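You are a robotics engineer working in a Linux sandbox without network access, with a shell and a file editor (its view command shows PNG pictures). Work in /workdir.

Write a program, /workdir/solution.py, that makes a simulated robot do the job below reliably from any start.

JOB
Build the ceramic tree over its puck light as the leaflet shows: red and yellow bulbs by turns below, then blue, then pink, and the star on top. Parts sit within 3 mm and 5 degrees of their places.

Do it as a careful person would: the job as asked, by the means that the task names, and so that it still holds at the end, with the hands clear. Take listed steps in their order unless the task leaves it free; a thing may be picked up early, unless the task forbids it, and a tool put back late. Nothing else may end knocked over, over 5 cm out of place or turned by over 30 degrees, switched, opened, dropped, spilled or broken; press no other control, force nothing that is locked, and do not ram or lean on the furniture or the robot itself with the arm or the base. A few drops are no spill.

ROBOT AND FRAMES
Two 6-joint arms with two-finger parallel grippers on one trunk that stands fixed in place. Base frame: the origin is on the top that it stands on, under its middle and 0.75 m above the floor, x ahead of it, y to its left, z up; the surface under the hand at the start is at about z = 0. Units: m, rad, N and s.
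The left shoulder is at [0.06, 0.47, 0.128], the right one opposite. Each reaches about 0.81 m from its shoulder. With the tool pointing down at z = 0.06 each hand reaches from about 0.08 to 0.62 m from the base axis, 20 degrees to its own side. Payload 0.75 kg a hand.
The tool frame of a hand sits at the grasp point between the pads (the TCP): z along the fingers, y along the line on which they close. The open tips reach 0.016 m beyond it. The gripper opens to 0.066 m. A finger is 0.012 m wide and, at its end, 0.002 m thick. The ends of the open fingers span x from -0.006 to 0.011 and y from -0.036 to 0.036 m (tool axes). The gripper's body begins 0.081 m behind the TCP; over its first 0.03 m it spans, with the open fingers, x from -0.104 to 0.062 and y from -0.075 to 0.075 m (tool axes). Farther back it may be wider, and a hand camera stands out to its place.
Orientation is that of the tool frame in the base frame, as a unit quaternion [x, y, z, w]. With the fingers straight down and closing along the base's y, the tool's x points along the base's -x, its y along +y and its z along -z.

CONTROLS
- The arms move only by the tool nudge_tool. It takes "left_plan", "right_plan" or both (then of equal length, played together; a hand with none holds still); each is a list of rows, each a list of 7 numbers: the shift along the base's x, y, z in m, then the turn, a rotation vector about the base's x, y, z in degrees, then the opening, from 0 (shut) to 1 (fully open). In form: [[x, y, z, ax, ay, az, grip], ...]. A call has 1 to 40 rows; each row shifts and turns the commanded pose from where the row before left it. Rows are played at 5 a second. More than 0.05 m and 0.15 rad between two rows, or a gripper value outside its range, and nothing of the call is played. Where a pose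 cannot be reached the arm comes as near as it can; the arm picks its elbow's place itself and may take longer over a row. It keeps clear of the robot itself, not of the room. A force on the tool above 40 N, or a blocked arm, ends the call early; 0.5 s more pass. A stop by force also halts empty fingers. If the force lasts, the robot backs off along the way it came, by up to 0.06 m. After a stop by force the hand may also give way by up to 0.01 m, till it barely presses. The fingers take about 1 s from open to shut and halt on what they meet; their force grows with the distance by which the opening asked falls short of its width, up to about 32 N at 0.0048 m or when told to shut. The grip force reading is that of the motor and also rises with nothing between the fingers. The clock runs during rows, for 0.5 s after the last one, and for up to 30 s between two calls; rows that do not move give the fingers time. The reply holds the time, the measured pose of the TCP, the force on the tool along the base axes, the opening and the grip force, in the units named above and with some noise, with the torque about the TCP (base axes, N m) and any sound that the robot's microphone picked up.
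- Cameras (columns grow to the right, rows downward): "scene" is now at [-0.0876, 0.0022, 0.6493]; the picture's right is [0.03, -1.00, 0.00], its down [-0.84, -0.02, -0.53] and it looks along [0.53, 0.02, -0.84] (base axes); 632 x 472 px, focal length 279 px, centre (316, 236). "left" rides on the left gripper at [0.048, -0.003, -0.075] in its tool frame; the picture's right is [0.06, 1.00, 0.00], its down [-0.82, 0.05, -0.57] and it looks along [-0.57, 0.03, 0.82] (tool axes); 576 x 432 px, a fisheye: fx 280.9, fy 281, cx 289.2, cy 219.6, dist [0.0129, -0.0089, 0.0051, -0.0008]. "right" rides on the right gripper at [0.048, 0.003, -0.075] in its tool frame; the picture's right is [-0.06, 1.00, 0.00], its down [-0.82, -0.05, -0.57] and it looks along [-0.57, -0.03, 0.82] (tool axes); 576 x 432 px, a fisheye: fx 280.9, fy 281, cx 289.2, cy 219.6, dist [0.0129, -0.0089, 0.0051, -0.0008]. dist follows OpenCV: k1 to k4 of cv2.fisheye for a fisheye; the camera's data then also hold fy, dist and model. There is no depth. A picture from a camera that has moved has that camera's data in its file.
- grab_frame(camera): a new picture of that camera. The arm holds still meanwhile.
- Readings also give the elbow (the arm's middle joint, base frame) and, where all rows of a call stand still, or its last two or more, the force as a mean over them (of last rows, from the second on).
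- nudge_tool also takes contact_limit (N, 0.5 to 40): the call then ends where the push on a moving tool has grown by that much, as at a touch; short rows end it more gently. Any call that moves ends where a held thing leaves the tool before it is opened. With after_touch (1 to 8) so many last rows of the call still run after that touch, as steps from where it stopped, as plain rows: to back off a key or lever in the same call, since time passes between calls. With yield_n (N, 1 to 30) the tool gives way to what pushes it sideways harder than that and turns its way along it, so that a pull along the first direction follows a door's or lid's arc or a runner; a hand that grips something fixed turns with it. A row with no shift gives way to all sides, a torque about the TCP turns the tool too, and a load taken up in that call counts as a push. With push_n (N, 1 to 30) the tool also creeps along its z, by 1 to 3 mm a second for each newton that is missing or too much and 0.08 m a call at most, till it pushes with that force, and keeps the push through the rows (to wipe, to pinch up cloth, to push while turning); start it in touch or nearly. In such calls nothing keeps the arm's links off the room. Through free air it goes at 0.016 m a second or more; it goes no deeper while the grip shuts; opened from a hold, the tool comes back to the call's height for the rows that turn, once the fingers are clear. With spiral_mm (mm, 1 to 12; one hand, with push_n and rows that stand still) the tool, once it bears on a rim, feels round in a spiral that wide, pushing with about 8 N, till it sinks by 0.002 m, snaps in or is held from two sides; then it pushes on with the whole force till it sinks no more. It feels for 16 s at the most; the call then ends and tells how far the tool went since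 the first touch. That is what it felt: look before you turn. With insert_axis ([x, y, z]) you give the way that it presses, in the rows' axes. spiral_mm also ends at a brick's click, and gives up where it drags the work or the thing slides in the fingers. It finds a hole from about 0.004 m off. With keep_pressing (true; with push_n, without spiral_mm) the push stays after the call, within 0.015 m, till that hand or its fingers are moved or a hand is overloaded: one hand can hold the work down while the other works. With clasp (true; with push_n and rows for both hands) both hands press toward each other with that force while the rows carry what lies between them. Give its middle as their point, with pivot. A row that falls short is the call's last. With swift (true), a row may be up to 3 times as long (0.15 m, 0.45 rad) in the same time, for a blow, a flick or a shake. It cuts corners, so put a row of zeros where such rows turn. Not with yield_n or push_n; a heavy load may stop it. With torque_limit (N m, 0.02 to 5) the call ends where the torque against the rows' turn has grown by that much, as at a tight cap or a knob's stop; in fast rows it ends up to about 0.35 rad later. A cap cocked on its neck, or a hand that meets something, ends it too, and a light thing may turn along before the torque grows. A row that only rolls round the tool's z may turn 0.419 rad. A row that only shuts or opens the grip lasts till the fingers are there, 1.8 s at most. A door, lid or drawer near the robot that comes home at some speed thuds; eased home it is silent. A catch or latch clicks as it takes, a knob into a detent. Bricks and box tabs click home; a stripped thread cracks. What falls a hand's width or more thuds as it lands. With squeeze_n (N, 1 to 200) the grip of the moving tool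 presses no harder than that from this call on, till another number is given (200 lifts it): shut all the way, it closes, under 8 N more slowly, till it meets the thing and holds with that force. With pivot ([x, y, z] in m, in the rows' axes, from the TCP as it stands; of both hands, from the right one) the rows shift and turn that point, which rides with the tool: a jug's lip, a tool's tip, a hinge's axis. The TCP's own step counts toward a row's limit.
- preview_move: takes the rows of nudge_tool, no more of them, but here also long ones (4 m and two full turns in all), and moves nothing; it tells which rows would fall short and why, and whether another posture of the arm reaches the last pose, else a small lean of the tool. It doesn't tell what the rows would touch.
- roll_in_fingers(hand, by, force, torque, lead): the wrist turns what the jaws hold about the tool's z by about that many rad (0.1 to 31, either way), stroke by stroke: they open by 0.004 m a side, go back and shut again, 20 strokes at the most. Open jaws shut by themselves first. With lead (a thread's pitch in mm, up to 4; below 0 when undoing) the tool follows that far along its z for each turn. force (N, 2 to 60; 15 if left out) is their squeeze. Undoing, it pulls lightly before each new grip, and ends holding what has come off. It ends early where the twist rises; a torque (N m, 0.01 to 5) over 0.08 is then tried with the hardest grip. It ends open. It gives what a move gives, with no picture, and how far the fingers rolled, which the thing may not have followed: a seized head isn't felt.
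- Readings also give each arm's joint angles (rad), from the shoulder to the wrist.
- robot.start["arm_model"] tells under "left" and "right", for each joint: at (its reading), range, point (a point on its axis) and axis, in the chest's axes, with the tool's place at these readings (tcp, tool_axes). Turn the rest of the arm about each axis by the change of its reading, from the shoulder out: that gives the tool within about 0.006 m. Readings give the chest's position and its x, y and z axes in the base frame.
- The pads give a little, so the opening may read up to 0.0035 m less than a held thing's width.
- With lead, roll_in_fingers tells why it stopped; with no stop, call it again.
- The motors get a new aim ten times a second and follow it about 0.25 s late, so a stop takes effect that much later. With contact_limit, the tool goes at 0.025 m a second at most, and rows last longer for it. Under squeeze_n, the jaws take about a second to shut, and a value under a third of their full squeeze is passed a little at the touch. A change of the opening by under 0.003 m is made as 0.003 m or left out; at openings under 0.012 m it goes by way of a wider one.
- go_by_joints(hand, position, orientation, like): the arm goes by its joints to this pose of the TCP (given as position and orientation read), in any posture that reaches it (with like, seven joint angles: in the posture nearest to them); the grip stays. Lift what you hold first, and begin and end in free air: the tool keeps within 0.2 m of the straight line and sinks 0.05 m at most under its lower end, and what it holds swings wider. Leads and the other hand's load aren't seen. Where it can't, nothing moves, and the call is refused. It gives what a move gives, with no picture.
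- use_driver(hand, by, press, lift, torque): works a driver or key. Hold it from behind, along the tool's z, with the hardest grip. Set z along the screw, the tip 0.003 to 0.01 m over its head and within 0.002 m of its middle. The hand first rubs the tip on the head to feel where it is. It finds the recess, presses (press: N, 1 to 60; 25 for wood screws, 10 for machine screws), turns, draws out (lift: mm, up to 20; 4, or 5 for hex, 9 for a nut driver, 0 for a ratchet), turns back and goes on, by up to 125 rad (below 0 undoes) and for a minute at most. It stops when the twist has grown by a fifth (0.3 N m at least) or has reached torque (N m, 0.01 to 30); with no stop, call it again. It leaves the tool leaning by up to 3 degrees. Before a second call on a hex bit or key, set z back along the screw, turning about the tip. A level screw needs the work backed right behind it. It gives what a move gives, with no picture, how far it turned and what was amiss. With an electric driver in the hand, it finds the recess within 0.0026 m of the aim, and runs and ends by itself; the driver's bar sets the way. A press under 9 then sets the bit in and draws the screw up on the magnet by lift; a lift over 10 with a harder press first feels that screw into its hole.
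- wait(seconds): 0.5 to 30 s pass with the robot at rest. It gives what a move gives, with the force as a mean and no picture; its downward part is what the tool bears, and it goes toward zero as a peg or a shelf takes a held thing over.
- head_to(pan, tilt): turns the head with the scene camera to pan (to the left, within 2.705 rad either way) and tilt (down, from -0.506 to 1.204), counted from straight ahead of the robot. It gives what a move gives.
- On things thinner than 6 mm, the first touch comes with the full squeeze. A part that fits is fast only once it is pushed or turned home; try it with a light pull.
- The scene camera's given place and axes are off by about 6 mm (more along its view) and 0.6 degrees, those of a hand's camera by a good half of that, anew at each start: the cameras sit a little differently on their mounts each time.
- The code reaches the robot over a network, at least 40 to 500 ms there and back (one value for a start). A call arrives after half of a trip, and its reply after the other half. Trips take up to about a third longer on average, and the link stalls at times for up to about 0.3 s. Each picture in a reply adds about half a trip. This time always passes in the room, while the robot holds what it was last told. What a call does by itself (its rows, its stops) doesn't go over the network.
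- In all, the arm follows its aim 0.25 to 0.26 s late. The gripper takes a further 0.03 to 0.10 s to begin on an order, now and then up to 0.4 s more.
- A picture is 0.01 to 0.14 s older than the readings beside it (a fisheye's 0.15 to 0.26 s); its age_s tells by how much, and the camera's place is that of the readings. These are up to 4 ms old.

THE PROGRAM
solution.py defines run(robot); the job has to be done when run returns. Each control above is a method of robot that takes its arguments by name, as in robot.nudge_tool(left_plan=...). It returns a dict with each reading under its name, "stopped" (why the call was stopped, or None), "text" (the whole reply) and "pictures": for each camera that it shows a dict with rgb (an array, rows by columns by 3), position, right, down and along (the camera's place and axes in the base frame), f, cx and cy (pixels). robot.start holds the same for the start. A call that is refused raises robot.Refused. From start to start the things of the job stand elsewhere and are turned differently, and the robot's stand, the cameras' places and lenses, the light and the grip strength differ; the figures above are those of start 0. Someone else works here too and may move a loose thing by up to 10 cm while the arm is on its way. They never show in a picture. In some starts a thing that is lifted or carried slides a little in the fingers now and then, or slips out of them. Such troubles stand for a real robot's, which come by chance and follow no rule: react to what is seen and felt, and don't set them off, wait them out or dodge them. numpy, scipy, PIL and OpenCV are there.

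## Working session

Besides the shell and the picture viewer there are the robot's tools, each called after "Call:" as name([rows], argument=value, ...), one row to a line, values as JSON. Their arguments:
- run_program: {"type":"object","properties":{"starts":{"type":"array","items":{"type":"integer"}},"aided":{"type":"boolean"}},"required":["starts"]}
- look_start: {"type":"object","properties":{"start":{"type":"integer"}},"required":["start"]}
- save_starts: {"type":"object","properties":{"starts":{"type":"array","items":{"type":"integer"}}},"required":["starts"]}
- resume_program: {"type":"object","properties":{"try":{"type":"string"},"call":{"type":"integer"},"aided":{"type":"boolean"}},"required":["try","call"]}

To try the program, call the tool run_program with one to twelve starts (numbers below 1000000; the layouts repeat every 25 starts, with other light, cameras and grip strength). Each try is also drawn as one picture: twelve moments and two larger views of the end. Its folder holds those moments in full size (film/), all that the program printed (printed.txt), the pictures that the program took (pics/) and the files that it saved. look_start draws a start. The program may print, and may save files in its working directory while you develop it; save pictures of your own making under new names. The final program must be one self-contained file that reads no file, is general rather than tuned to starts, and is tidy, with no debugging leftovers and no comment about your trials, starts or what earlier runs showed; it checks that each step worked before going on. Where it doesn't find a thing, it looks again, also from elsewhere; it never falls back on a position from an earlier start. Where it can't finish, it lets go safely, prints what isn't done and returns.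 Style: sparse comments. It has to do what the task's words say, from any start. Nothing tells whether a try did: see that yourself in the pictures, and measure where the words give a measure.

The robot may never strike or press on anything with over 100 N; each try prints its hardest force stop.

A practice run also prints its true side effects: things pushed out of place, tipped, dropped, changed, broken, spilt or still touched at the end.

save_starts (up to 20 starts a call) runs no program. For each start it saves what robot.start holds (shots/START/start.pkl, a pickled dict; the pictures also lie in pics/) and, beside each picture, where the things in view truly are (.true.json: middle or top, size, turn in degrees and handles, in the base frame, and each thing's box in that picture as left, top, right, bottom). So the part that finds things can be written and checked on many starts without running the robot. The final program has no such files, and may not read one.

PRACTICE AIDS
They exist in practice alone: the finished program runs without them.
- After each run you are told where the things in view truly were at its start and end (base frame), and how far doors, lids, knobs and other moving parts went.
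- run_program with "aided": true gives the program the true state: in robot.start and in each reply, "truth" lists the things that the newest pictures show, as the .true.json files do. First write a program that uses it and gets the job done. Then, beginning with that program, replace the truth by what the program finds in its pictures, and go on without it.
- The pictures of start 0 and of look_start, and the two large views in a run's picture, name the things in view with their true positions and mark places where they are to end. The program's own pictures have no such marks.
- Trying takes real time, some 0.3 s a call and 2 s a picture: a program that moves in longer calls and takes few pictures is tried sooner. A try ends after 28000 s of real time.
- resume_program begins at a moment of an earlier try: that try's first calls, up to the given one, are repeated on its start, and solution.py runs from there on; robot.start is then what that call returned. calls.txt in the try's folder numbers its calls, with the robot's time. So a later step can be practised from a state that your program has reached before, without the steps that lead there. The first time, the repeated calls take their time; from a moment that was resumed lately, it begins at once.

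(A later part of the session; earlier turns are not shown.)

Call:
run_program(starts=[77009,232,239,4,240,241,242,243,244,245,246,247])

```text
start 77009: the program ran to its end; ended at 1152 s after 601 calls; force stops 0; side effects: none; picture: runs/049_start77009/film.png
truly, at the start (base frame, m): puck light middle [0.186, -0.008, 0.018], turned 96.0 degrees; large tree tier middle [0.247, 0.252, 0.038], turned 82.0 degrees; red peg bulb middle [0.223, -0.327, 0.026], turned -90.0 degrees; yellow peg bulb middle [0.289, -0.438, 0.019], turned 73.0 degrees; red peg bulb middle [0.139, -0.134, 0.019], turned -75.0 degrees; yellow peg bulb middle [0.379, -0.211, 0.019], turned 136.0 degrees; red peg bulb middle [0.265, -0.243, 0.026], turned -90.0 degrees; yellow peg bulb middle [0.345, -0.165, 0.019], turned 24.0 degrees; medium tree tier middle [0.44, 0.086, 0.034], turned -75.0 degrees; blue peg bulb middle [0.223, -0.243, 0.026], turned -90.0 degrees; blue peg bulb middle [0.265, -0.327, 0.026], turned -90.0 degrees; blue peg bulb middle [0.394, -0.392, 0.019], turned 137.0 degrees; blue peg bulb middle [0.265, -0.201, 0.026], turned -90.0 degrees; blue peg bulb middle [0.12, -0.347, 0.006], turned 163.0 degrees; small tree tier middle [-0.003, -0.293, 0.034], turned 138.0 degrees; pink peg bulb middle [0.422, -0.237, 0.019], turned -54.0 degrees
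truly, at the end (base frame, m): large tree tier middle [0.311, -0.05, 0.074], turned 31.0 degrees; red peg bulb middle [0.273, -0.119, 0.059], turned -73.0 degrees; yellow peg bulb middle [0.232, -0.051, 0.059], turned 74.0 degrees; red peg bulb middle [0.39, -0.05, 0.059], turned -145.0 degrees; yellow peg bulb middle [0.352, -0.119, 0.059], turned -151.0 degrees; red peg bulb middle [0.27, 0.018, 0.059], turned 164.0 degrees; yellow peg bulb middle [0.35, 0.02, 0.059], turned 25.0 degrees; medium tree tier middle [0.316, -0.049, 0.126], turned -89.0 degrees; blue peg bulb middle [0.367, -0.048, 0.115], turned -142.0 degrees; blue peg bulb middle [0.329, -0.103, 0.115], turned -37.0 degrees; blue peg bulb middle [0.266, -0.083, 0.115], turned 155.0 degrees; blue peg bulb middle [0.327, 0.005, 0.115], turned -70.0 degrees; blue peg bulb middle [0.265, -0.017, 0.115], turned 71.0 degrees; small tree tier middle [0.308, -0.055, 0.174], turned 152.0 degrees; pink peg bulb middle [0.348, -0.047, 0.163], turned 91.0 degrees; pink peg bulb middle [0.295, -0.08, 0.163], turned -90.0 degrees
Trouble: the large tier has been moved.
The tree is built.

start 232: the program ran to its end; ended at 1111 s after 601 calls; force stops 0; side effects: none; picture: runs/049_start232/film.png
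truly, at the start (base frame, m): puck light middle [0.164, -0.099, 0.018], turned 7.0 degrees; large tree tier middle [0.181, 0.17, 0.038], turned -125.0 degrees; red peg bulb middle [0.155, -0.317, 0.019], turned 174.0 degrees; yellow peg bulb middle [0.265, -0.369, 0.026], turned -90.0 degrees; red peg bulb middle [0.093, -0.097, 0.019], turned 142.0 degrees; yellow peg bulb middle [0.426, -0.272, 0.019], turned 77.0 degrees; red peg bulb middle [0.265, -0.243, 0.026], turned -90.0 degrees; yellow peg bulb middle [0.336, -0.175, 0.006], turned 89.0 degrees; medium tree tier middle [0.405, 0.202, 0.034], turned 74.0 degrees; blue peg bulb middle [0.139, -0.209, 0.019], turned -94.0 degrees; blue peg bulb middle [0.265, -0.327, 0.026], turned -90.0 degrees; blue peg bulb middle [0.419, -0.334, 0.019], turned 137.0 degrees; blue peg bulb middle [0.265, -0.201, 0.026], turned -90.0 degrees; blue peg bulb middle [0.123, -0.362, 0.006], turned -4.0 degrees; small tree tier middle [0.455, -0.075, 0.034], turned -78.0 degrees; pink peg bulb middle [0.307, -0.243, 0.026], turned -90.0 degrees
truly, at the end (base frame, m): large tree tier middle [0.309, -0.051, 0.074], turned -93.0 degrees; red peg bulb middle [0.389, -0.054, 0.059], turned -62.0 degrees; yellow peg bulb middle [0.346, -0.121, 0.059], turned 34.0 degrees; red peg bulb middle [0.266, -0.117, 0.059], turned 102.0 degrees; yellow peg bulb middle [0.352, 0.016, 0.059], turned 95.0 degrees; red peg bulb middle [0.273, 0.02, 0.059], turned 162.0 degrees; yellow peg bulb middle [0.23, -0.047, 0.059], turned -179.0 degrees; medium tree tier middle [0.305, -0.048, 0.126], turned 52.0 degrees; blue peg bulb middle [0.367, -0.053, 0.115], turned -167.0 degrees; blue peg bulb middle [0.326, -0.105, 0.115], turned -25.0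 degrees; blue peg bulb middle [0.264, -0.083, 0.115], turned 153.0 degrees; blue peg bulb middle [0.329, 0.002, 0.115], turned -71.0 degrees; blue peg bulb middle [0.265, -0.017, 0.115], turned -52.0 degrees; small tree tier middle [0.317, -0.052, 0.174], turned -92.0 degrees; pink peg bulb middle [0.346, -0.053, 0.163], turned 38.0 degrees; pink peg bulb middle [0.291, -0.082, 0.163], turned -144.0 degrees
Trouble: the right arm has no clear way.
The tree is built.

start 239: the program ran to its end; ended at 1058 s after 642 calls; force stops 0; side effects: none; picture: runs/049_start239/film.png
truly, at the start (base frame, m): puck light middle [0.126, 0.015, 0.018], turned 157.0 degrees; large tree tier middle [0.235, 0.26, 0.038], turned 103.0 degrees; red peg bulb middle [0.14, -0.296, 0.019], turned -3.0 degrees; yellow peg bulb middle [0.313, -0.447, 0.019], turned -68.0 degrees; red peg bulb middle [0.222, -0.14, 0.019], turned -157.0 degrees; yellow peg bulb middle [0.312, -0.298, 0.026], turned -90.0 degrees; red peg bulb middle [0.27, -0.256, 0.026], turned -90.0 degrees; yellow peg bulb middle [0.351, -0.209, 0.006], turned -103.0 degrees; medium tree tier middle [0.44, 0.086, 0.034], turned -75.0 degrees; blue peg bulb middle [0.137, -0.257, 0.019], turned -41.0 degrees; blue peg bulb middle [0.271, -0.34, 0.026], turned -90.0 degrees; blue peg bulb middle [0.313, -0.34, 0.026], turned -90.0 degrees; blue peg bulb middle [0.27, -0.214, 0.026], turned -90.0 degrees; blue peg bulb middle [0.186, -0.4, 0.019], turned -115.0 degrees; small tree tier middle [0.44, -0.204, 0.034], turned -75.0 degrees; pink peg bulb middle [0.351, -0.158, 0.019], turned -137.0 degrees
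truly, at the end (base frame, m): large tree tier middle [0.31, -0.05, 0.074], turned 91.0 degrees; red peg bulb middle [0.271, -0.12, 0.059], turned -21.0 degrees; yellow peg bulb middle [0.231, -0.052, 0.059], turned -70.0 degrees; red peg bulb middle [0.389, -0.049, 0.059], turned 148.0 degrees; yellow peg bulb middle [0.351, -0.119, 0.059], turned -1.0 degrees; red peg bulb middle [0.27, 0.018, 0.059], turned 165.0 degrees; yellow peg bulb middle [0.349, 0.018, 0.059], turned -170.0 degrees; medium tree tier middle [0.315, -0.05, 0.126], turned -89.0 degrees; blue peg bulb middle [0.366, -0.05, 0.115], turned -112.0 degrees; blue peg bulb middle [0.328, -0.104, 0.115], turned -36.0 degrees; blue peg bulb middle [0.264, -0.018, 0.115], turned 144.0 degrees; blue peg bulb middle [0.327, 0.004, 0.115], turned -70.0 degrees; blue peg bulb middle [0.264, -0.084, 0.115], turned -116.0 degrees; small tree tier middle [0.316, -0.05, 0.174], turned -88.0 degrees; pink peg bulb middle [0.345, -0.049, 0.163], turned 149.0 degrees; pink peg bulb middle [0.292, -0.082, 0.163], turned -90.0 degrees
Trouble: the right arm has no clear way.
The tree is built.

start 4: the program ran to its end; ended at 978 s after 705 calls; force stops 0; side effects: none; picture: runs/049_start4/film.png
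truly, at the start (base frame, m): puck light middle [0.084, -0.027, 0.018], turned 31.0 degrees; large tree tier middle [0.28, 0.343, 0.038], turned 113.0 degrees; red peg bulb middle [0.079, -0.262, 0.019], turned -88.0 degrees; yellow peg bulb middle [0.265, -0.369, 0.026], turned -90.0 degrees; red peg bulb middle [0.183, -0.077, 0.019], turned 153.0 degrees; yellow peg bulb middle [0.401, -0.284, 0.019], turned -124.0 degrees; red peg bulb middle [0.265, -0.243, 0.026], turned -90.0 degrees; yellow peg bulb middle [0.333, -0.141, 0.019], turned -59.0 degrees; medium tree tier middle [0.301, 0.132, 0.034], turned -64.0 degrees; blue peg bulb middle [0.079, -0.127, 0.019], turned 176.0 degrees; blue peg bulb middle [0.265, -0.327, 0.026], turned -90.0 degrees; blue peg bulb middle [0.47, -0.26, 0.019], turned 146.0 degrees; blue peg bulb middle [0.239, -0.163, 0.019], turned -106.0 degrees; blue peg bulb middle [0.17, -0.387, 0.006], turned -51.0 degrees; small tree tier middle [0.438, -0.11, 0.034], turned -77.0 degrees; pink peg bulb middle [0.307, -0.243, 0.026], turned -90.0 degrees
truly, at the end (base frame, m): large tree tier middle [0.311, -0.049, 0.074], turned 90.0 degrees; red peg bulb middle [0.271, -0.118, 0.059], turned -123.0 degrees; yellow peg bulb middle [0.231, -0.049, 0.059], turned -91.0 degrees; red peg bulb middle [0.39, -0.05, 0.059], turned 97.0 degrees; yellow peg bulb middle [0.35, -0.118, 0.059], turned -32.0 degrees; red peg bulb middle [0.271, 0.02, 0.059], turned -15.0 degrees; yellow peg bulb middle [0.351, 0.02, 0.059], turned -94.0 degrees; medium tree tier middle [0.316, -0.049, 0.126], turned -92.0 degrees; blue peg bulb middle [0.366, -0.05, 0.115], turned 84.0 degrees; blue peg bulb middle [0.264, -0.081, 0.115], turned -108.0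 degrees; blue peg bulb middle [0.266, -0.014, 0.115], turned 96.0 degrees; blue peg bulb middle [0.329, 0.005, 0.115], turned -126.0 degrees; blue peg bulb middle [0.326, -0.102, 0.115], turned -60.0 degrees; small tree tier middle [0.317, -0.048, 0.174], turned -91.0 degrees; pink peg bulb middle [0.293, -0.016, 0.163], turned 178.0 degrees; pink peg bulb middle [0.291, -0.079, 0.163], turned -72.0 degrees
Trouble: the puck light was not caught.
Trouble: the right arm was stopped: stopped in row 5 (right hand): the held thing left the tool; the commanded pose is now the measured one.
The tree is built.

start 240: the program ran to its end; ended at 843 s after 521 calls; force stops 0; side effects: none; picture: runs/049_start240/film.png
truly, at the start (base frame, m): puck light middle [0.131, 0.001, 0.018], turned -11.0 degrees; large tree tier middle [0.214, 0.182, 0.038], turned 99.0 degrees; red peg bulb middle [0.107, -0.212, 0.019], turned 172.0 degrees; yellow peg bulb middle [0.387, -0.407, 0.019], turned 21.0 degrees; red peg bulb middle [0.15, -0.216, 0.019], turned 97.0 degrees; yellow peg bulb middle [0.368, -0.206, 0.019], turned 107.0 degrees; red peg bulb middle [0.265, -0.243, 0.026], turned -90.0 degrees; yellow peg bulb middle [0.399, -0.15, 0.019], turned 108.0 degrees; medium tree tier middle [0.421, 0.097, 0.034], turned -62.0 degrees; blue peg bulb middle [0.223, -0.243, 0.026], turned -90.0 degrees; blue peg bulb middle [0.265, -0.327, 0.026], turned -90.0 degrees; blue peg bulb middle [0.387, -0.347, 0.019], turned 89.0 degrees; blue peg bulb middle [0.265, -0.201, 0.026], turned -90.0 degrees; blue peg bulb middle [0.123, -0.306, 0.019], turned -171.0 degrees; small tree tier middle [0.466, -0.292, 0.034], turned -166.0 degrees; pink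 peg bulb middle [0.386, -0.242, 0.019], turned -102.0 degrees
truly, at the end (base frame, m): large tree tier middle [0.311, -0.05, 0.074], turned 91.0 degrees; red peg bulb middle [0.273, -0.12, 0.059], turned 158.0 degrees; yellow peg bulb middle [0.232, -0.052, 0.059], turned 22.0 degrees; red peg bulb middle [0.271, 0.018, 0.059], turned -29.0 degrees; yellow peg bulb middle [0.352, -0.119, 0.059], turned 166.0 degrees; red peg bulb middle [0.391, -0.049, 0.059], turned 37.0 degrees; yellow peg bulb middle [0.349, 0.019, 0.059], turned 129.0 degrees; medium tree tier middle [0.317, -0.05, 0.126], turned -90.0 degrees; blue peg bulb middle [0.368, -0.05, 0.115], turned -142.0 degrees; blue peg bulb middle [0.265, -0.017, 0.115], turned 5.0 degrees; blue peg bulb middle [0.329, -0.103, 0.115], turned -179.0 degrees; blue peg bulb middle [0.328, 0.004, 0.115], turned -70.0 degrees; blue peg bulb middle [0.265, -0.083, 0.115], turned 148.0 degrees; small tree tier middle [0.318, -0.05, 0.174], turned -90.0 degrees; pink peg bulb middle [0.347, -0.051, 0.163], turned 44.0 degrees; pink peg bulb middle [0.292, -0.082, 0.163], turned -88.0 degrees
The tree is built.

start 241: the program ran to its end; ended at 1038 s after 619 calls; force stops 0; side effects: none; picture: runs/049_start241/film.png
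truly, at the start (base frame, m): puck light middle [0.16, 0.02, 0.018], turned 83.0 degrees; large tree tier middle [0.229, 0.202, 0.038], turned 113.0 degrees; red peg bulb middle [0.223, -0.327, 0.026], turned -90.0 degrees; yellow peg bulb middle [0.264, -0.469, 0.019], turned 167.0 degrees; red peg bulb middle [0.069, -0.121, 0.019], turned -11.0 degrees; yellow peg bulb middle [0.307, -0.285, 0.026], turned -90.0 degrees; red peg bulb middle [0.265, -0.243, 0.026], turned -90.0 degrees; yellow peg bulb middle [0.459, -0.198, 0.019], turned -119.0 degrees; medium tree tier middle [0.44, 0.086, 0.034], turned -75.0 degrees; blue peg bulb middle [0.102, -0.204, 0.019], turned -11.0 degrees; blue peg bulb middle [0.265, -0.327, 0.026], turned -90.0 degrees; blue peg bulb middle [0.307, -0.327, 0.026], turned -90.0 degrees; blue peg bulb middle [0.187, -0.144, 0.019], turned -133.0 degrees; blue peg bulb middle [0.157, -0.356, 0.019], turned -23.0 degrees; small tree tier middle [0.404, -0.29, 0.034], turned 105.0 degrees; pink peg bulb middle [0.307, -0.243, 0.026], turned -90.0 degrees
truly, at the end (base frame, m): large tree tier middle [0.309, -0.051, 0.074], turned 89.0 degrees; red peg bulb middle [0.27, 0.018, 0.059], turned 173.0 degrees; yellow peg bulb middle [0.23, -0.05, 0.059], turned 165.0 degrees; red peg bulb middle [0.269, -0.119, 0.059], turned -48.0 degrees; yellow peg bulb middle [0.348, -0.12, 0.059], turned -21.0 degrees; red peg bulb middle [0.389, -0.051, 0.059], turned -144.0 degrees; yellow peg bulb middle [0.349, 0.017, 0.059], turned -118.0 degrees; medium tree tier middle [0.315, -0.05, 0.126], turned -90.0 degrees; blue peg bulb middle [0.366, -0.051, 0.115], turned 78.0 degrees; blue peg bulb middle [0.327, -0.104, 0.115], turned -35.0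 degrees; blue peg bulb middle [0.264, -0.017, 0.115], turned 143.0 degrees; blue peg bulb middle [0.327, 0.003, 0.115], turned -131.0 degrees; blue peg bulb middle [0.264, -0.083, 0.115], turned -40.0 degrees; small tree tier middle [0.306, -0.056, 0.174], turned 152.0 degrees; pink peg bulb middle [0.346, -0.048, 0.163], turned -124.0 degrees; pink peg bulb middle [0.292, -0.082, 0.163], turned -88.0 degrees
The tree is built.

start 242: the program ran to its end; ended at 859 s after 537 calls; force stops 0; side effects: none; picture: runs/049_start242/film.png
truly, at the start (base frame, m): puck light middle [0.193, -0.055, 0.018], turned 115.0 degrees; large tree tier middle [0.383, 0.202, 0.038], turned -102.0 degrees; red peg bulb middle [0.192, -0.261, 0.019], turned 150.0 degrees; yellow peg bulb middle [0.315, -0.369, 0.026], turned -90.0 degrees; red peg bulb middle [0.217, -0.316, 0.019], turned 25.0 degrees; yellow peg bulb middle [0.357, -0.285, 0.026], turned -90.0 degrees; red peg bulb middle [0.315, -0.243, 0.026], turned -90.0 degrees; yellow peg bulb middle [0.357, -0.201, 0.026], turned -90.0 degrees; medium tree tier middle [0.477, -0.26, 0.034], turned -178.0 degrees; blue peg bulb middle [0.273, -0.243, 0.026], turned -90.0 degrees; blue peg bulb middle [0.315, -0.327, 0.026], turned -90.0 degrees; blue peg bulb middle [0.357, -0.327, 0.026], turned -90.0 degrees; blue peg bulb middle [0.449, -0.139, 0.019], turned 55.0 degrees; blue peg bulb middle [0.15, -0.35, 0.019], turned -120.0 degrees; small tree tier middle [0.466, -0.495, 0.034], turned 176.0 degrees; pink peg bulb middle [0.357, -0.243, 0.026], turned -90.0 degrees
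truly, at the end (base frame, m): puck light middle [0.361, -0.049, 0.054], turned 97.0 degrees; large tree tier middle [0.361, -0.051, 0.074], turned -149.0 degrees; red peg bulb middle [0.32, 0.018, 0.059], turned 45.0 degrees; yellow peg bulb middle [0.281, -0.052, 0.059], turned -90.0 degrees; red peg bulb middle [0.322, -0.12, 0.059], turned 39.0 degrees; yellow peg bulb middle [0.402, -0.118, 0.059], turned 36.0 degrees; red peg bulb middle [0.44, -0.049, 0.059], turned -88.0 degrees; yellow peg bulb middle [0.399, 0.019, 0.059], turned -86.0 degrees; medium tree tier middle [0.363, -0.055, 0.126], turned -160.0 degrees; blue peg bulb middle [0.418, -0.047, 0.115], turned -124.0 degrees; blue peg bulb middle [0.381, -0.103, 0.115], turned 18.0 degrees; blue peg bulb middle [0.315, -0.019, 0.115], turned 147.0 degrees; blue peg bulb middle [0.377, 0.004, 0.115], turned 24.0 degrees; blue peg bulb middle [0.316, -0.085, 0.115], turned -135.0 degrees; small tree tier middle [0.369, -0.049, 0.174], turned -90.0 degrees; pink peg bulb middle [0.344, -0.018, 0.163], turned -2.0 degrees
The tree is built.

start 243: the program ran to its end; ended at 948 s after 509 calls; force stops 0; side effects: none; picture: runs/049_start243/film.png
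truly, at the start (base frame, m): puck light middle [0.218, 0.006, 0.018], turned -97.0 degrees; large tree tier middle [0.156, 0.157, 0.038], turned 168.0 degrees; red peg bulb middle [0.274, -0.329, 0.026], turned -88.0 degrees; yellow peg bulb middle [0.373, -0.429, 0.019], turned 91.0 degrees; red peg bulb middle [0.269, -0.203, 0.026], turned -88.0 degrees; yellow peg bulb middle [0.503, -0.224, 0.019], turned 36.0 degrees; red peg bulb middle [0.313, -0.243, 0.026], turned -88.0 degrees; yellow peg bulb middle [0.515, -0.167, 0.019], turned -127.0 degrees; medium tree tier middle [0.393, 0.107, 0.034], turned 179.0 degrees; blue peg bulb middle [0.271, -0.245, 0.026], turned -88.0 degrees; blue peg bulb middle [0.316, -0.327, 0.026], turned -88.0 degrees; blue peg bulb middle [0.465, -0.314, 0.019], turned -12.0 degrees; blue peg bulb middle [0.311, -0.201, 0.026], turned -88.0 degrees; blue peg bulb middle [0.276, -0.371, 0.026], turned -88.0 degrees; small tree tier middle [0.127, -0.269, 0.034], turned 37.0 degrees; pink peg bulb middle [0.446, -0.235, 0.019], turned -102.0 degrees
truly, at the end (base frame, m): large tree tier middle [0.36, -0.051, 0.074], turned -150.0 degrees; red peg bulb middle [0.32, -0.12, 0.059], turned -87.0 degrees; yellow peg bulb middle [0.28, -0.05, 0.059], turned 128.0 degrees; red peg bulb middle [0.439, -0.051, 0.059], turned -137.0 degrees; yellow peg bulb middle [0.399, -0.12, 0.059], turned 91.0 degrees; red peg bulb middle [0.32, 0.018, 0.059], turned 167.0 degrees; yellow peg bulb middle [0.4, 0.018, 0.059], turned -111.0 degrees; medium tree tier middle [0.362, -0.056, 0.126], turned -162.0 degrees; blue peg bulb middle [0.417, -0.051, 0.115], turned -140.0 degrees; blue peg bulb middle [0.314, -0.018, 0.115], turned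 -176.0 degrees; blue peg bulb middle [0.377, -0.105, 0.115], turned 77.0 degrees; blue peg bulb middle [0.378, 0.003, 0.115], turned -68.0 degrees; blue peg bulb middle [0.314, -0.084, 0.115], turned -71.0 degrees; small tree tier middle [0.357, -0.044, 0.174], turned 29.0 degrees; pink peg bulb middle [0.397, -0.051, 0.163], turned -137.0 degrees; pink peg bulb middle [0.342, -0.081, 0.163], turned -70.0 degrees
The tree is built.

start 244: the program ran to its end; ended at 1068 s after 594 calls; force stops 0; side effects: none; picture: runs/049_start244/film.png
truly, at the start (base frame, m): puck light middle [0.112, 0.024, 0.018], turned -38.0 degrees; large tree tier middle [0.188, 0.279, 0.038], turned 87.0 degrees; red peg bulb middle [0.146, -0.307, 0.019], turned 27.0 degrees; yellow peg bulb middle [0.265, -0.369, 0.026], turned -90.0 degrees; red peg bulb middle [0.339, -0.145, 0.019], turned 16.0 degrees; yellow peg bulb middle [0.307, -0.285, 0.026], turned -90.0 degrees; red peg bulb middle [0.265, -0.243, 0.026], turned -90.0 degrees; yellow peg bulb middle [0.307, -0.201, 0.026], turned -90.0 degrees; medium tree tier middle [0.405, 0.141, 0.034], turned -121.0 degrees; blue peg bulb middle [0.168, -0.111, 0.019], turned 132.0 degrees; blue peg bulb middle [0.265, -0.327, 0.026], turned -90.0 degrees; blue peg bulb middle [0.364, -0.312, 0.019], turned 54.0 degrees; blue peg bulb middle [0.265, -0.201, 0.026], turned -90.0 degrees; blue peg bulb middle [0.142, -0.376, 0.019], turned -14.0 degrees; small tree tier middle [0.432, -0.191, 0.034], turned -118.0 degrees; pink peg bulb middle [0.348, -0.222, 0.019], turned -155.0 degrees
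truly, at the end (base frame, m): large tree tier middle [0.31, -0.049, 0.074], turned 89.0 degrees; red peg bulb middle [0.269, -0.117, 0.059], turned 27.0 degrees; yellow peg bulb middle [0.23, -0.048, 0.059], turned -90.0 degrees; red peg bulb middle [0.39, -0.051, 0.059], turned -76.0 degrees; yellow peg bulb middle [0.348, -0.119, 0.059], turned -1.0 degrees; red peg bulb middle [0.272, 0.02, 0.059], turned 163.0 degrees; yellow peg bulb middle [0.351, 0.019, 0.059], turned -76.0 degrees; medium tree tier middle [0.311, -0.055, 0.126], turned -163.0 degrees; blue peg bulb middle [0.328, 0.004, 0.115], turned 95.0 degrees; blue peg bulb middle [0.264, -0.083, 0.115], turned -108.0 degrees; blue peg bulb middle [0.326, -0.104, 0.115], turned 146.0 degrees; blue peg bulb middle [0.366, -0.051, 0.115], turned 37.0 degrees; blue peg bulb middle [0.264, -0.016, 0.115], turned 74.0 degrees; small tree tier middle [0.317, -0.05, 0.174], turned -92.0 degrees; pink peg bulb middle [0.347, -0.051, 0.163], turned -158.0 degrees; pink peg bulb middle [0.291, -0.082, 0.163], turned -88.0 degrees
The tree is built.

start 245: the program ran to its end; ended at 809 s after 541 calls; force stops 0; side effects: none; picture: runs/049_start245/film.png
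truly, at the start (base frame, m): puck light middle [0.137, -0.123, 0.018], turned -121.0 degrees; large tree tier middle [0.099, 0.171, 0.038], turned -19.0 degrees; red peg bulb middle [0.168, -0.335, 0.019], turned -28.0 degrees; yellow peg bulb middle [0.265, -0.369, 0.026], turned -90.0 degrees; red peg bulb middle [0.145, -0.049, 0.019], turned -174.0 degrees; yellow peg bulb middle [0.48, -0.296, 0.019], turned -5.0 degrees; red peg bulb middle [0.265, -0.243, 0.026], turned -90.0 degrees; yellow peg bulb middle [0.294, -0.158, 0.019], turned 123.0 degrees; medium tree tier middle [0.413, 0.227, 0.034], turned 18.0 degrees; blue peg bulb middle [0.141, -0.174, 0.019], turned -68.0 degrees; blue peg bulb middle [0.265, -0.327, 0.026], turned -90.0 degrees; blue peg bulb middle [0.4, -0.263, 0.019], turned -127.0 degrees; blue peg bulb middle [0.265, -0.201, 0.026], turned -90.0 degrees; blue peg bulb middle [0.123, -0.3, 0.019], turned -110.0 degrees; small tree tier middle [0.456, -0.158, 0.034], turned 9.0 degrees; pink peg bulb middle [0.347, -0.221, 0.006], turned -103.0 degrees
truly, at the end (base frame, m): large tree tier middle [0.31, -0.051, 0.074], turned -29.0 degrees; red peg bulb middle [0.271, -0.12, 0.059], turned -27.0 degrees; yellow peg bulb middle [0.23, -0.052, 0.059], turned -90.0 degrees; red peg bulb middle [0.389, -0.049, 0.059], turned -69.0 degrees; yellow peg bulb middle [0.351, -0.119, 0.059], turned 68.0 degrees; red peg bulb middle [0.269, 0.017, 0.059], turned 162.0 degrees; yellow peg bulb middle [0.349, 0.019, 0.059], turned 89.0 degrees; medium tree tier middle [0.312, -0.045, 0.126], turned -18.0 degrees; blue peg bulb middle [0.366, -0.05, 0.115], turned -136.0 degrees; blue peg bulb middle [0.327, -0.104, 0.115], turned -34.0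 degrees; blue peg bulb middle [0.264, -0.017, 0.115], turned 161.0 degrees; blue peg bulb middle [0.328, 0.004, 0.115], turned -70.0 degrees; blue peg bulb middle [0.265, -0.084, 0.115], turned -147.0 degrees; small tree tier middle [0.306, -0.044, 0.174], turned 31.0 degrees; pink peg bulb middle [0.292, -0.082, 0.163], turned -81.0 degrees; pink peg bulb middle [0.291, -0.019, 0.163], turned 5.0 degrees
The tree is built.

start 246: the program ran to its end; ended at 907 s after 606 calls; force stops 0; side effects: none; picture: runs/049_start246/film.png
truly, at the start (base frame, m): puck light middle [0.124, -0.014, 0.018], turned 13.0 degrees; large tree tier middle [0.403, 0.295, 0.038], turned 163.0 degrees; red peg bulb middle [0.223, -0.327, 0.026], turned -90.0 degrees; yellow peg bulb middle [0.333, -0.419, 0.019], turned 46.0 degrees; red peg bulb middle [0.223, -0.201, 0.026], turned -90.0 degrees; yellow peg bulb middle [0.343, -0.281, 0.006], turned -89.0 degrees; red peg bulb middle [0.265, -0.243, 0.026], turned -90.0 degrees; yellow peg bulb middle [0.295, -0.15, 0.006], turned -179.0 degrees; medium tree tier middle [0.401, 0.103, 0.034], turned -88.0 degrees; blue peg bulb middle [0.103, -0.162, 0.019], turned 153.0 degrees; blue peg bulb middle [0.265, -0.327, 0.026], turned -90.0 degrees; blue peg bulb middle [0.394, -0.263, 0.019], turned 132.0 degrees; blue peg bulb middle [0.264, -0.148, 0.006], turned -178.0 degrees; blue peg bulb middle [0.101, -0.35, 0.019], turned -31.0 degrees; small tree tier middle [0.455, -0.149, 0.034], turned -109.0 degrees; pink peg bulb middle [0.361, -0.184, 0.019], turned -15.0 degrees
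truly, at the end (base frame, m): large tree tier middle [0.311, -0.05, 0.074], turned 152.0 degrees; red peg bulb middle [0.274, -0.121, 0.059], turned -73.0 degrees; yellow peg bulb middle [0.349, 0.02, 0.059], turned 160.0 degrees; red peg bulb middle [0.39, -0.048, 0.059], turned -139.0 degrees; yellow peg bulb middle [0.353, -0.118, 0.059], turned 107.0 degrees; red peg bulb middle [0.269, 0.017, 0.059], turned 165.0 degrees; yellow peg bulb middle [0.231, -0.053, 0.059], turned 119.0 degrees; medium tree tier middle [0.317, -0.05, 0.126], turned -89.0 degrees; blue peg bulb middle [0.368, -0.049, 0.115], turned 79.0 degrees; blue peg bulb middle [0.331, -0.103, 0.115], turned -33.0 degrees; blue peg bulb middle [0.327, 0.004, 0.115], turned 170.0 degrees; blue peg bulb middle [0.265, -0.018, 0.115], turned 100.0 degrees; blue peg bulb middle [0.267, -0.084, 0.115], turned -68.0 degrees; small tree tier middle [0.319, -0.049, 0.174], turned -90.0 degrees; pink peg bulb middle [0.348, -0.049, 0.163], turned 111.0 degrees; pink peg bulb middle [0.294, -0.018, 0.163], turned -66.0 degrees
The tree is built.

start 247: the program ran to its end; ended at 1024 s after 616 calls; force stops 0; side effects: none; picture: runs/049_start247/film.png
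truly, at the start (base frame, m): puck light middle [0.169, 0.089, 0.018], turned 126.0 degrees; large tree tier middle [0.221, 0.244, 0.038], turned 79.0 degrees; red peg bulb middle [0.069, -0.276, 0.019], turned 5.0 degrees; yellow peg bulb middle [0.265, -0.369, 0.026], turned -90.0 degrees; red peg bulb middle [0.133, -0.065, 0.019], turned -10.0 degrees; yellow peg bulb middle [0.412, -0.179, 0.019], turned 50.0 degrees; red peg bulb middle [0.265, -0.243, 0.026], turned -90.0 degrees; yellow peg bulb middle [0.375, -0.145, 0.019], turned 4.0 degrees; medium tree tier middle [0.427, 0.142, 0.034], turned -84.0 degrees; blue peg bulb middle [0.265, -0.327, 0.026], turned -90.0 degrees; blue peg bulb middle [0.442, -0.311, 0.019], turned 112.0 degrees; blue peg bulb middle [0.199, -0.064, 0.019], turned 149.0 degrees; blue peg bulb middle [0.112, -0.365, 0.019], turned -71.0 degrees; small tree tier middle [0.457, -0.064, 0.034], turned 162.0 degrees; pink peg bulb middle [0.36, -0.285, 0.019], turned 139.0 degrees; pink peg bulb middle [0.223, -0.285, 0.026], turned -90.0 degrees
truly, at the end (base frame, m): large tree tier middle [0.31, -0.051, 0.074], turned 89.0 degrees; red peg bulb middle [0.27, -0.119, 0.059], turned -29.0 degrees; yellow peg bulb middle [0.231, -0.051, 0.059], turned -88.0 degrees; red peg bulb middle [0.39, -0.052, 0.059], turned -103.0 degrees; yellow peg bulb middle [0.349, -0.12, 0.059], turned 139.0 degrees; red peg bulb middle [0.271, 0.018, 0.059], turned 162.0 degrees; yellow peg bulb middle [0.35, 0.017, 0.059], turned -50.0 degrees; medium tree tier middle [0.316, -0.051, 0.126], turned -92.0 degrees; blue peg bulb middle [0.267, -0.015, 0.115], turned 139.0 degrees; blue peg bulb middle [0.326, -0.105, 0.115], turned -35.0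 degrees; blue peg bulb middle [0.264, -0.081, 0.115], turned 132.0 degrees; blue peg bulb middle [0.331, 0.003, 0.115], turned -177.0 degrees; blue peg bulb middle [0.367, -0.053, 0.115], turned -53.0 degrees; small tree tier middle [0.308, -0.056, 0.174], turned 149.0 degrees; pink peg bulb middle [0.348, -0.05, 0.163], turned -78.0 degrees; pink peg bulb middle [0.293, -0.081, 0.163], turned -90.0 degrees
The tree is built.
```

```bash
cd /workdir && cat dev/ends.py && python3 dev/ends.py 049
```

```text
import sys,glob,cv2,numpy as np
run=sys.argv[1]; tiles=[]
for d in sorted(glob.glob('/workdir/runs/%s_start*'%run)):
    pics=sorted(p for p in glob.glob(d+'/pics/*right.png'))
    a=cv2.imread(pics[-2])[::-1,::-1][200:432,150:430]
    t=cv2.resize(a,None,fx=1.45,fy=1.45,interpolation=cv2.INTER_CUBIC); cv2.putText(t,d[-3:],(3,18),0,0.6,(0,255,255),2); tiles.append(t)
while len(tiles)%4: tiles.append(tiles[0]*0)
cv2.imwrite('/workdir/v/a.png',np.vstack([np.hstack(tiles[i:i+4]) for i in range(0,len(tiles),4)]))
```

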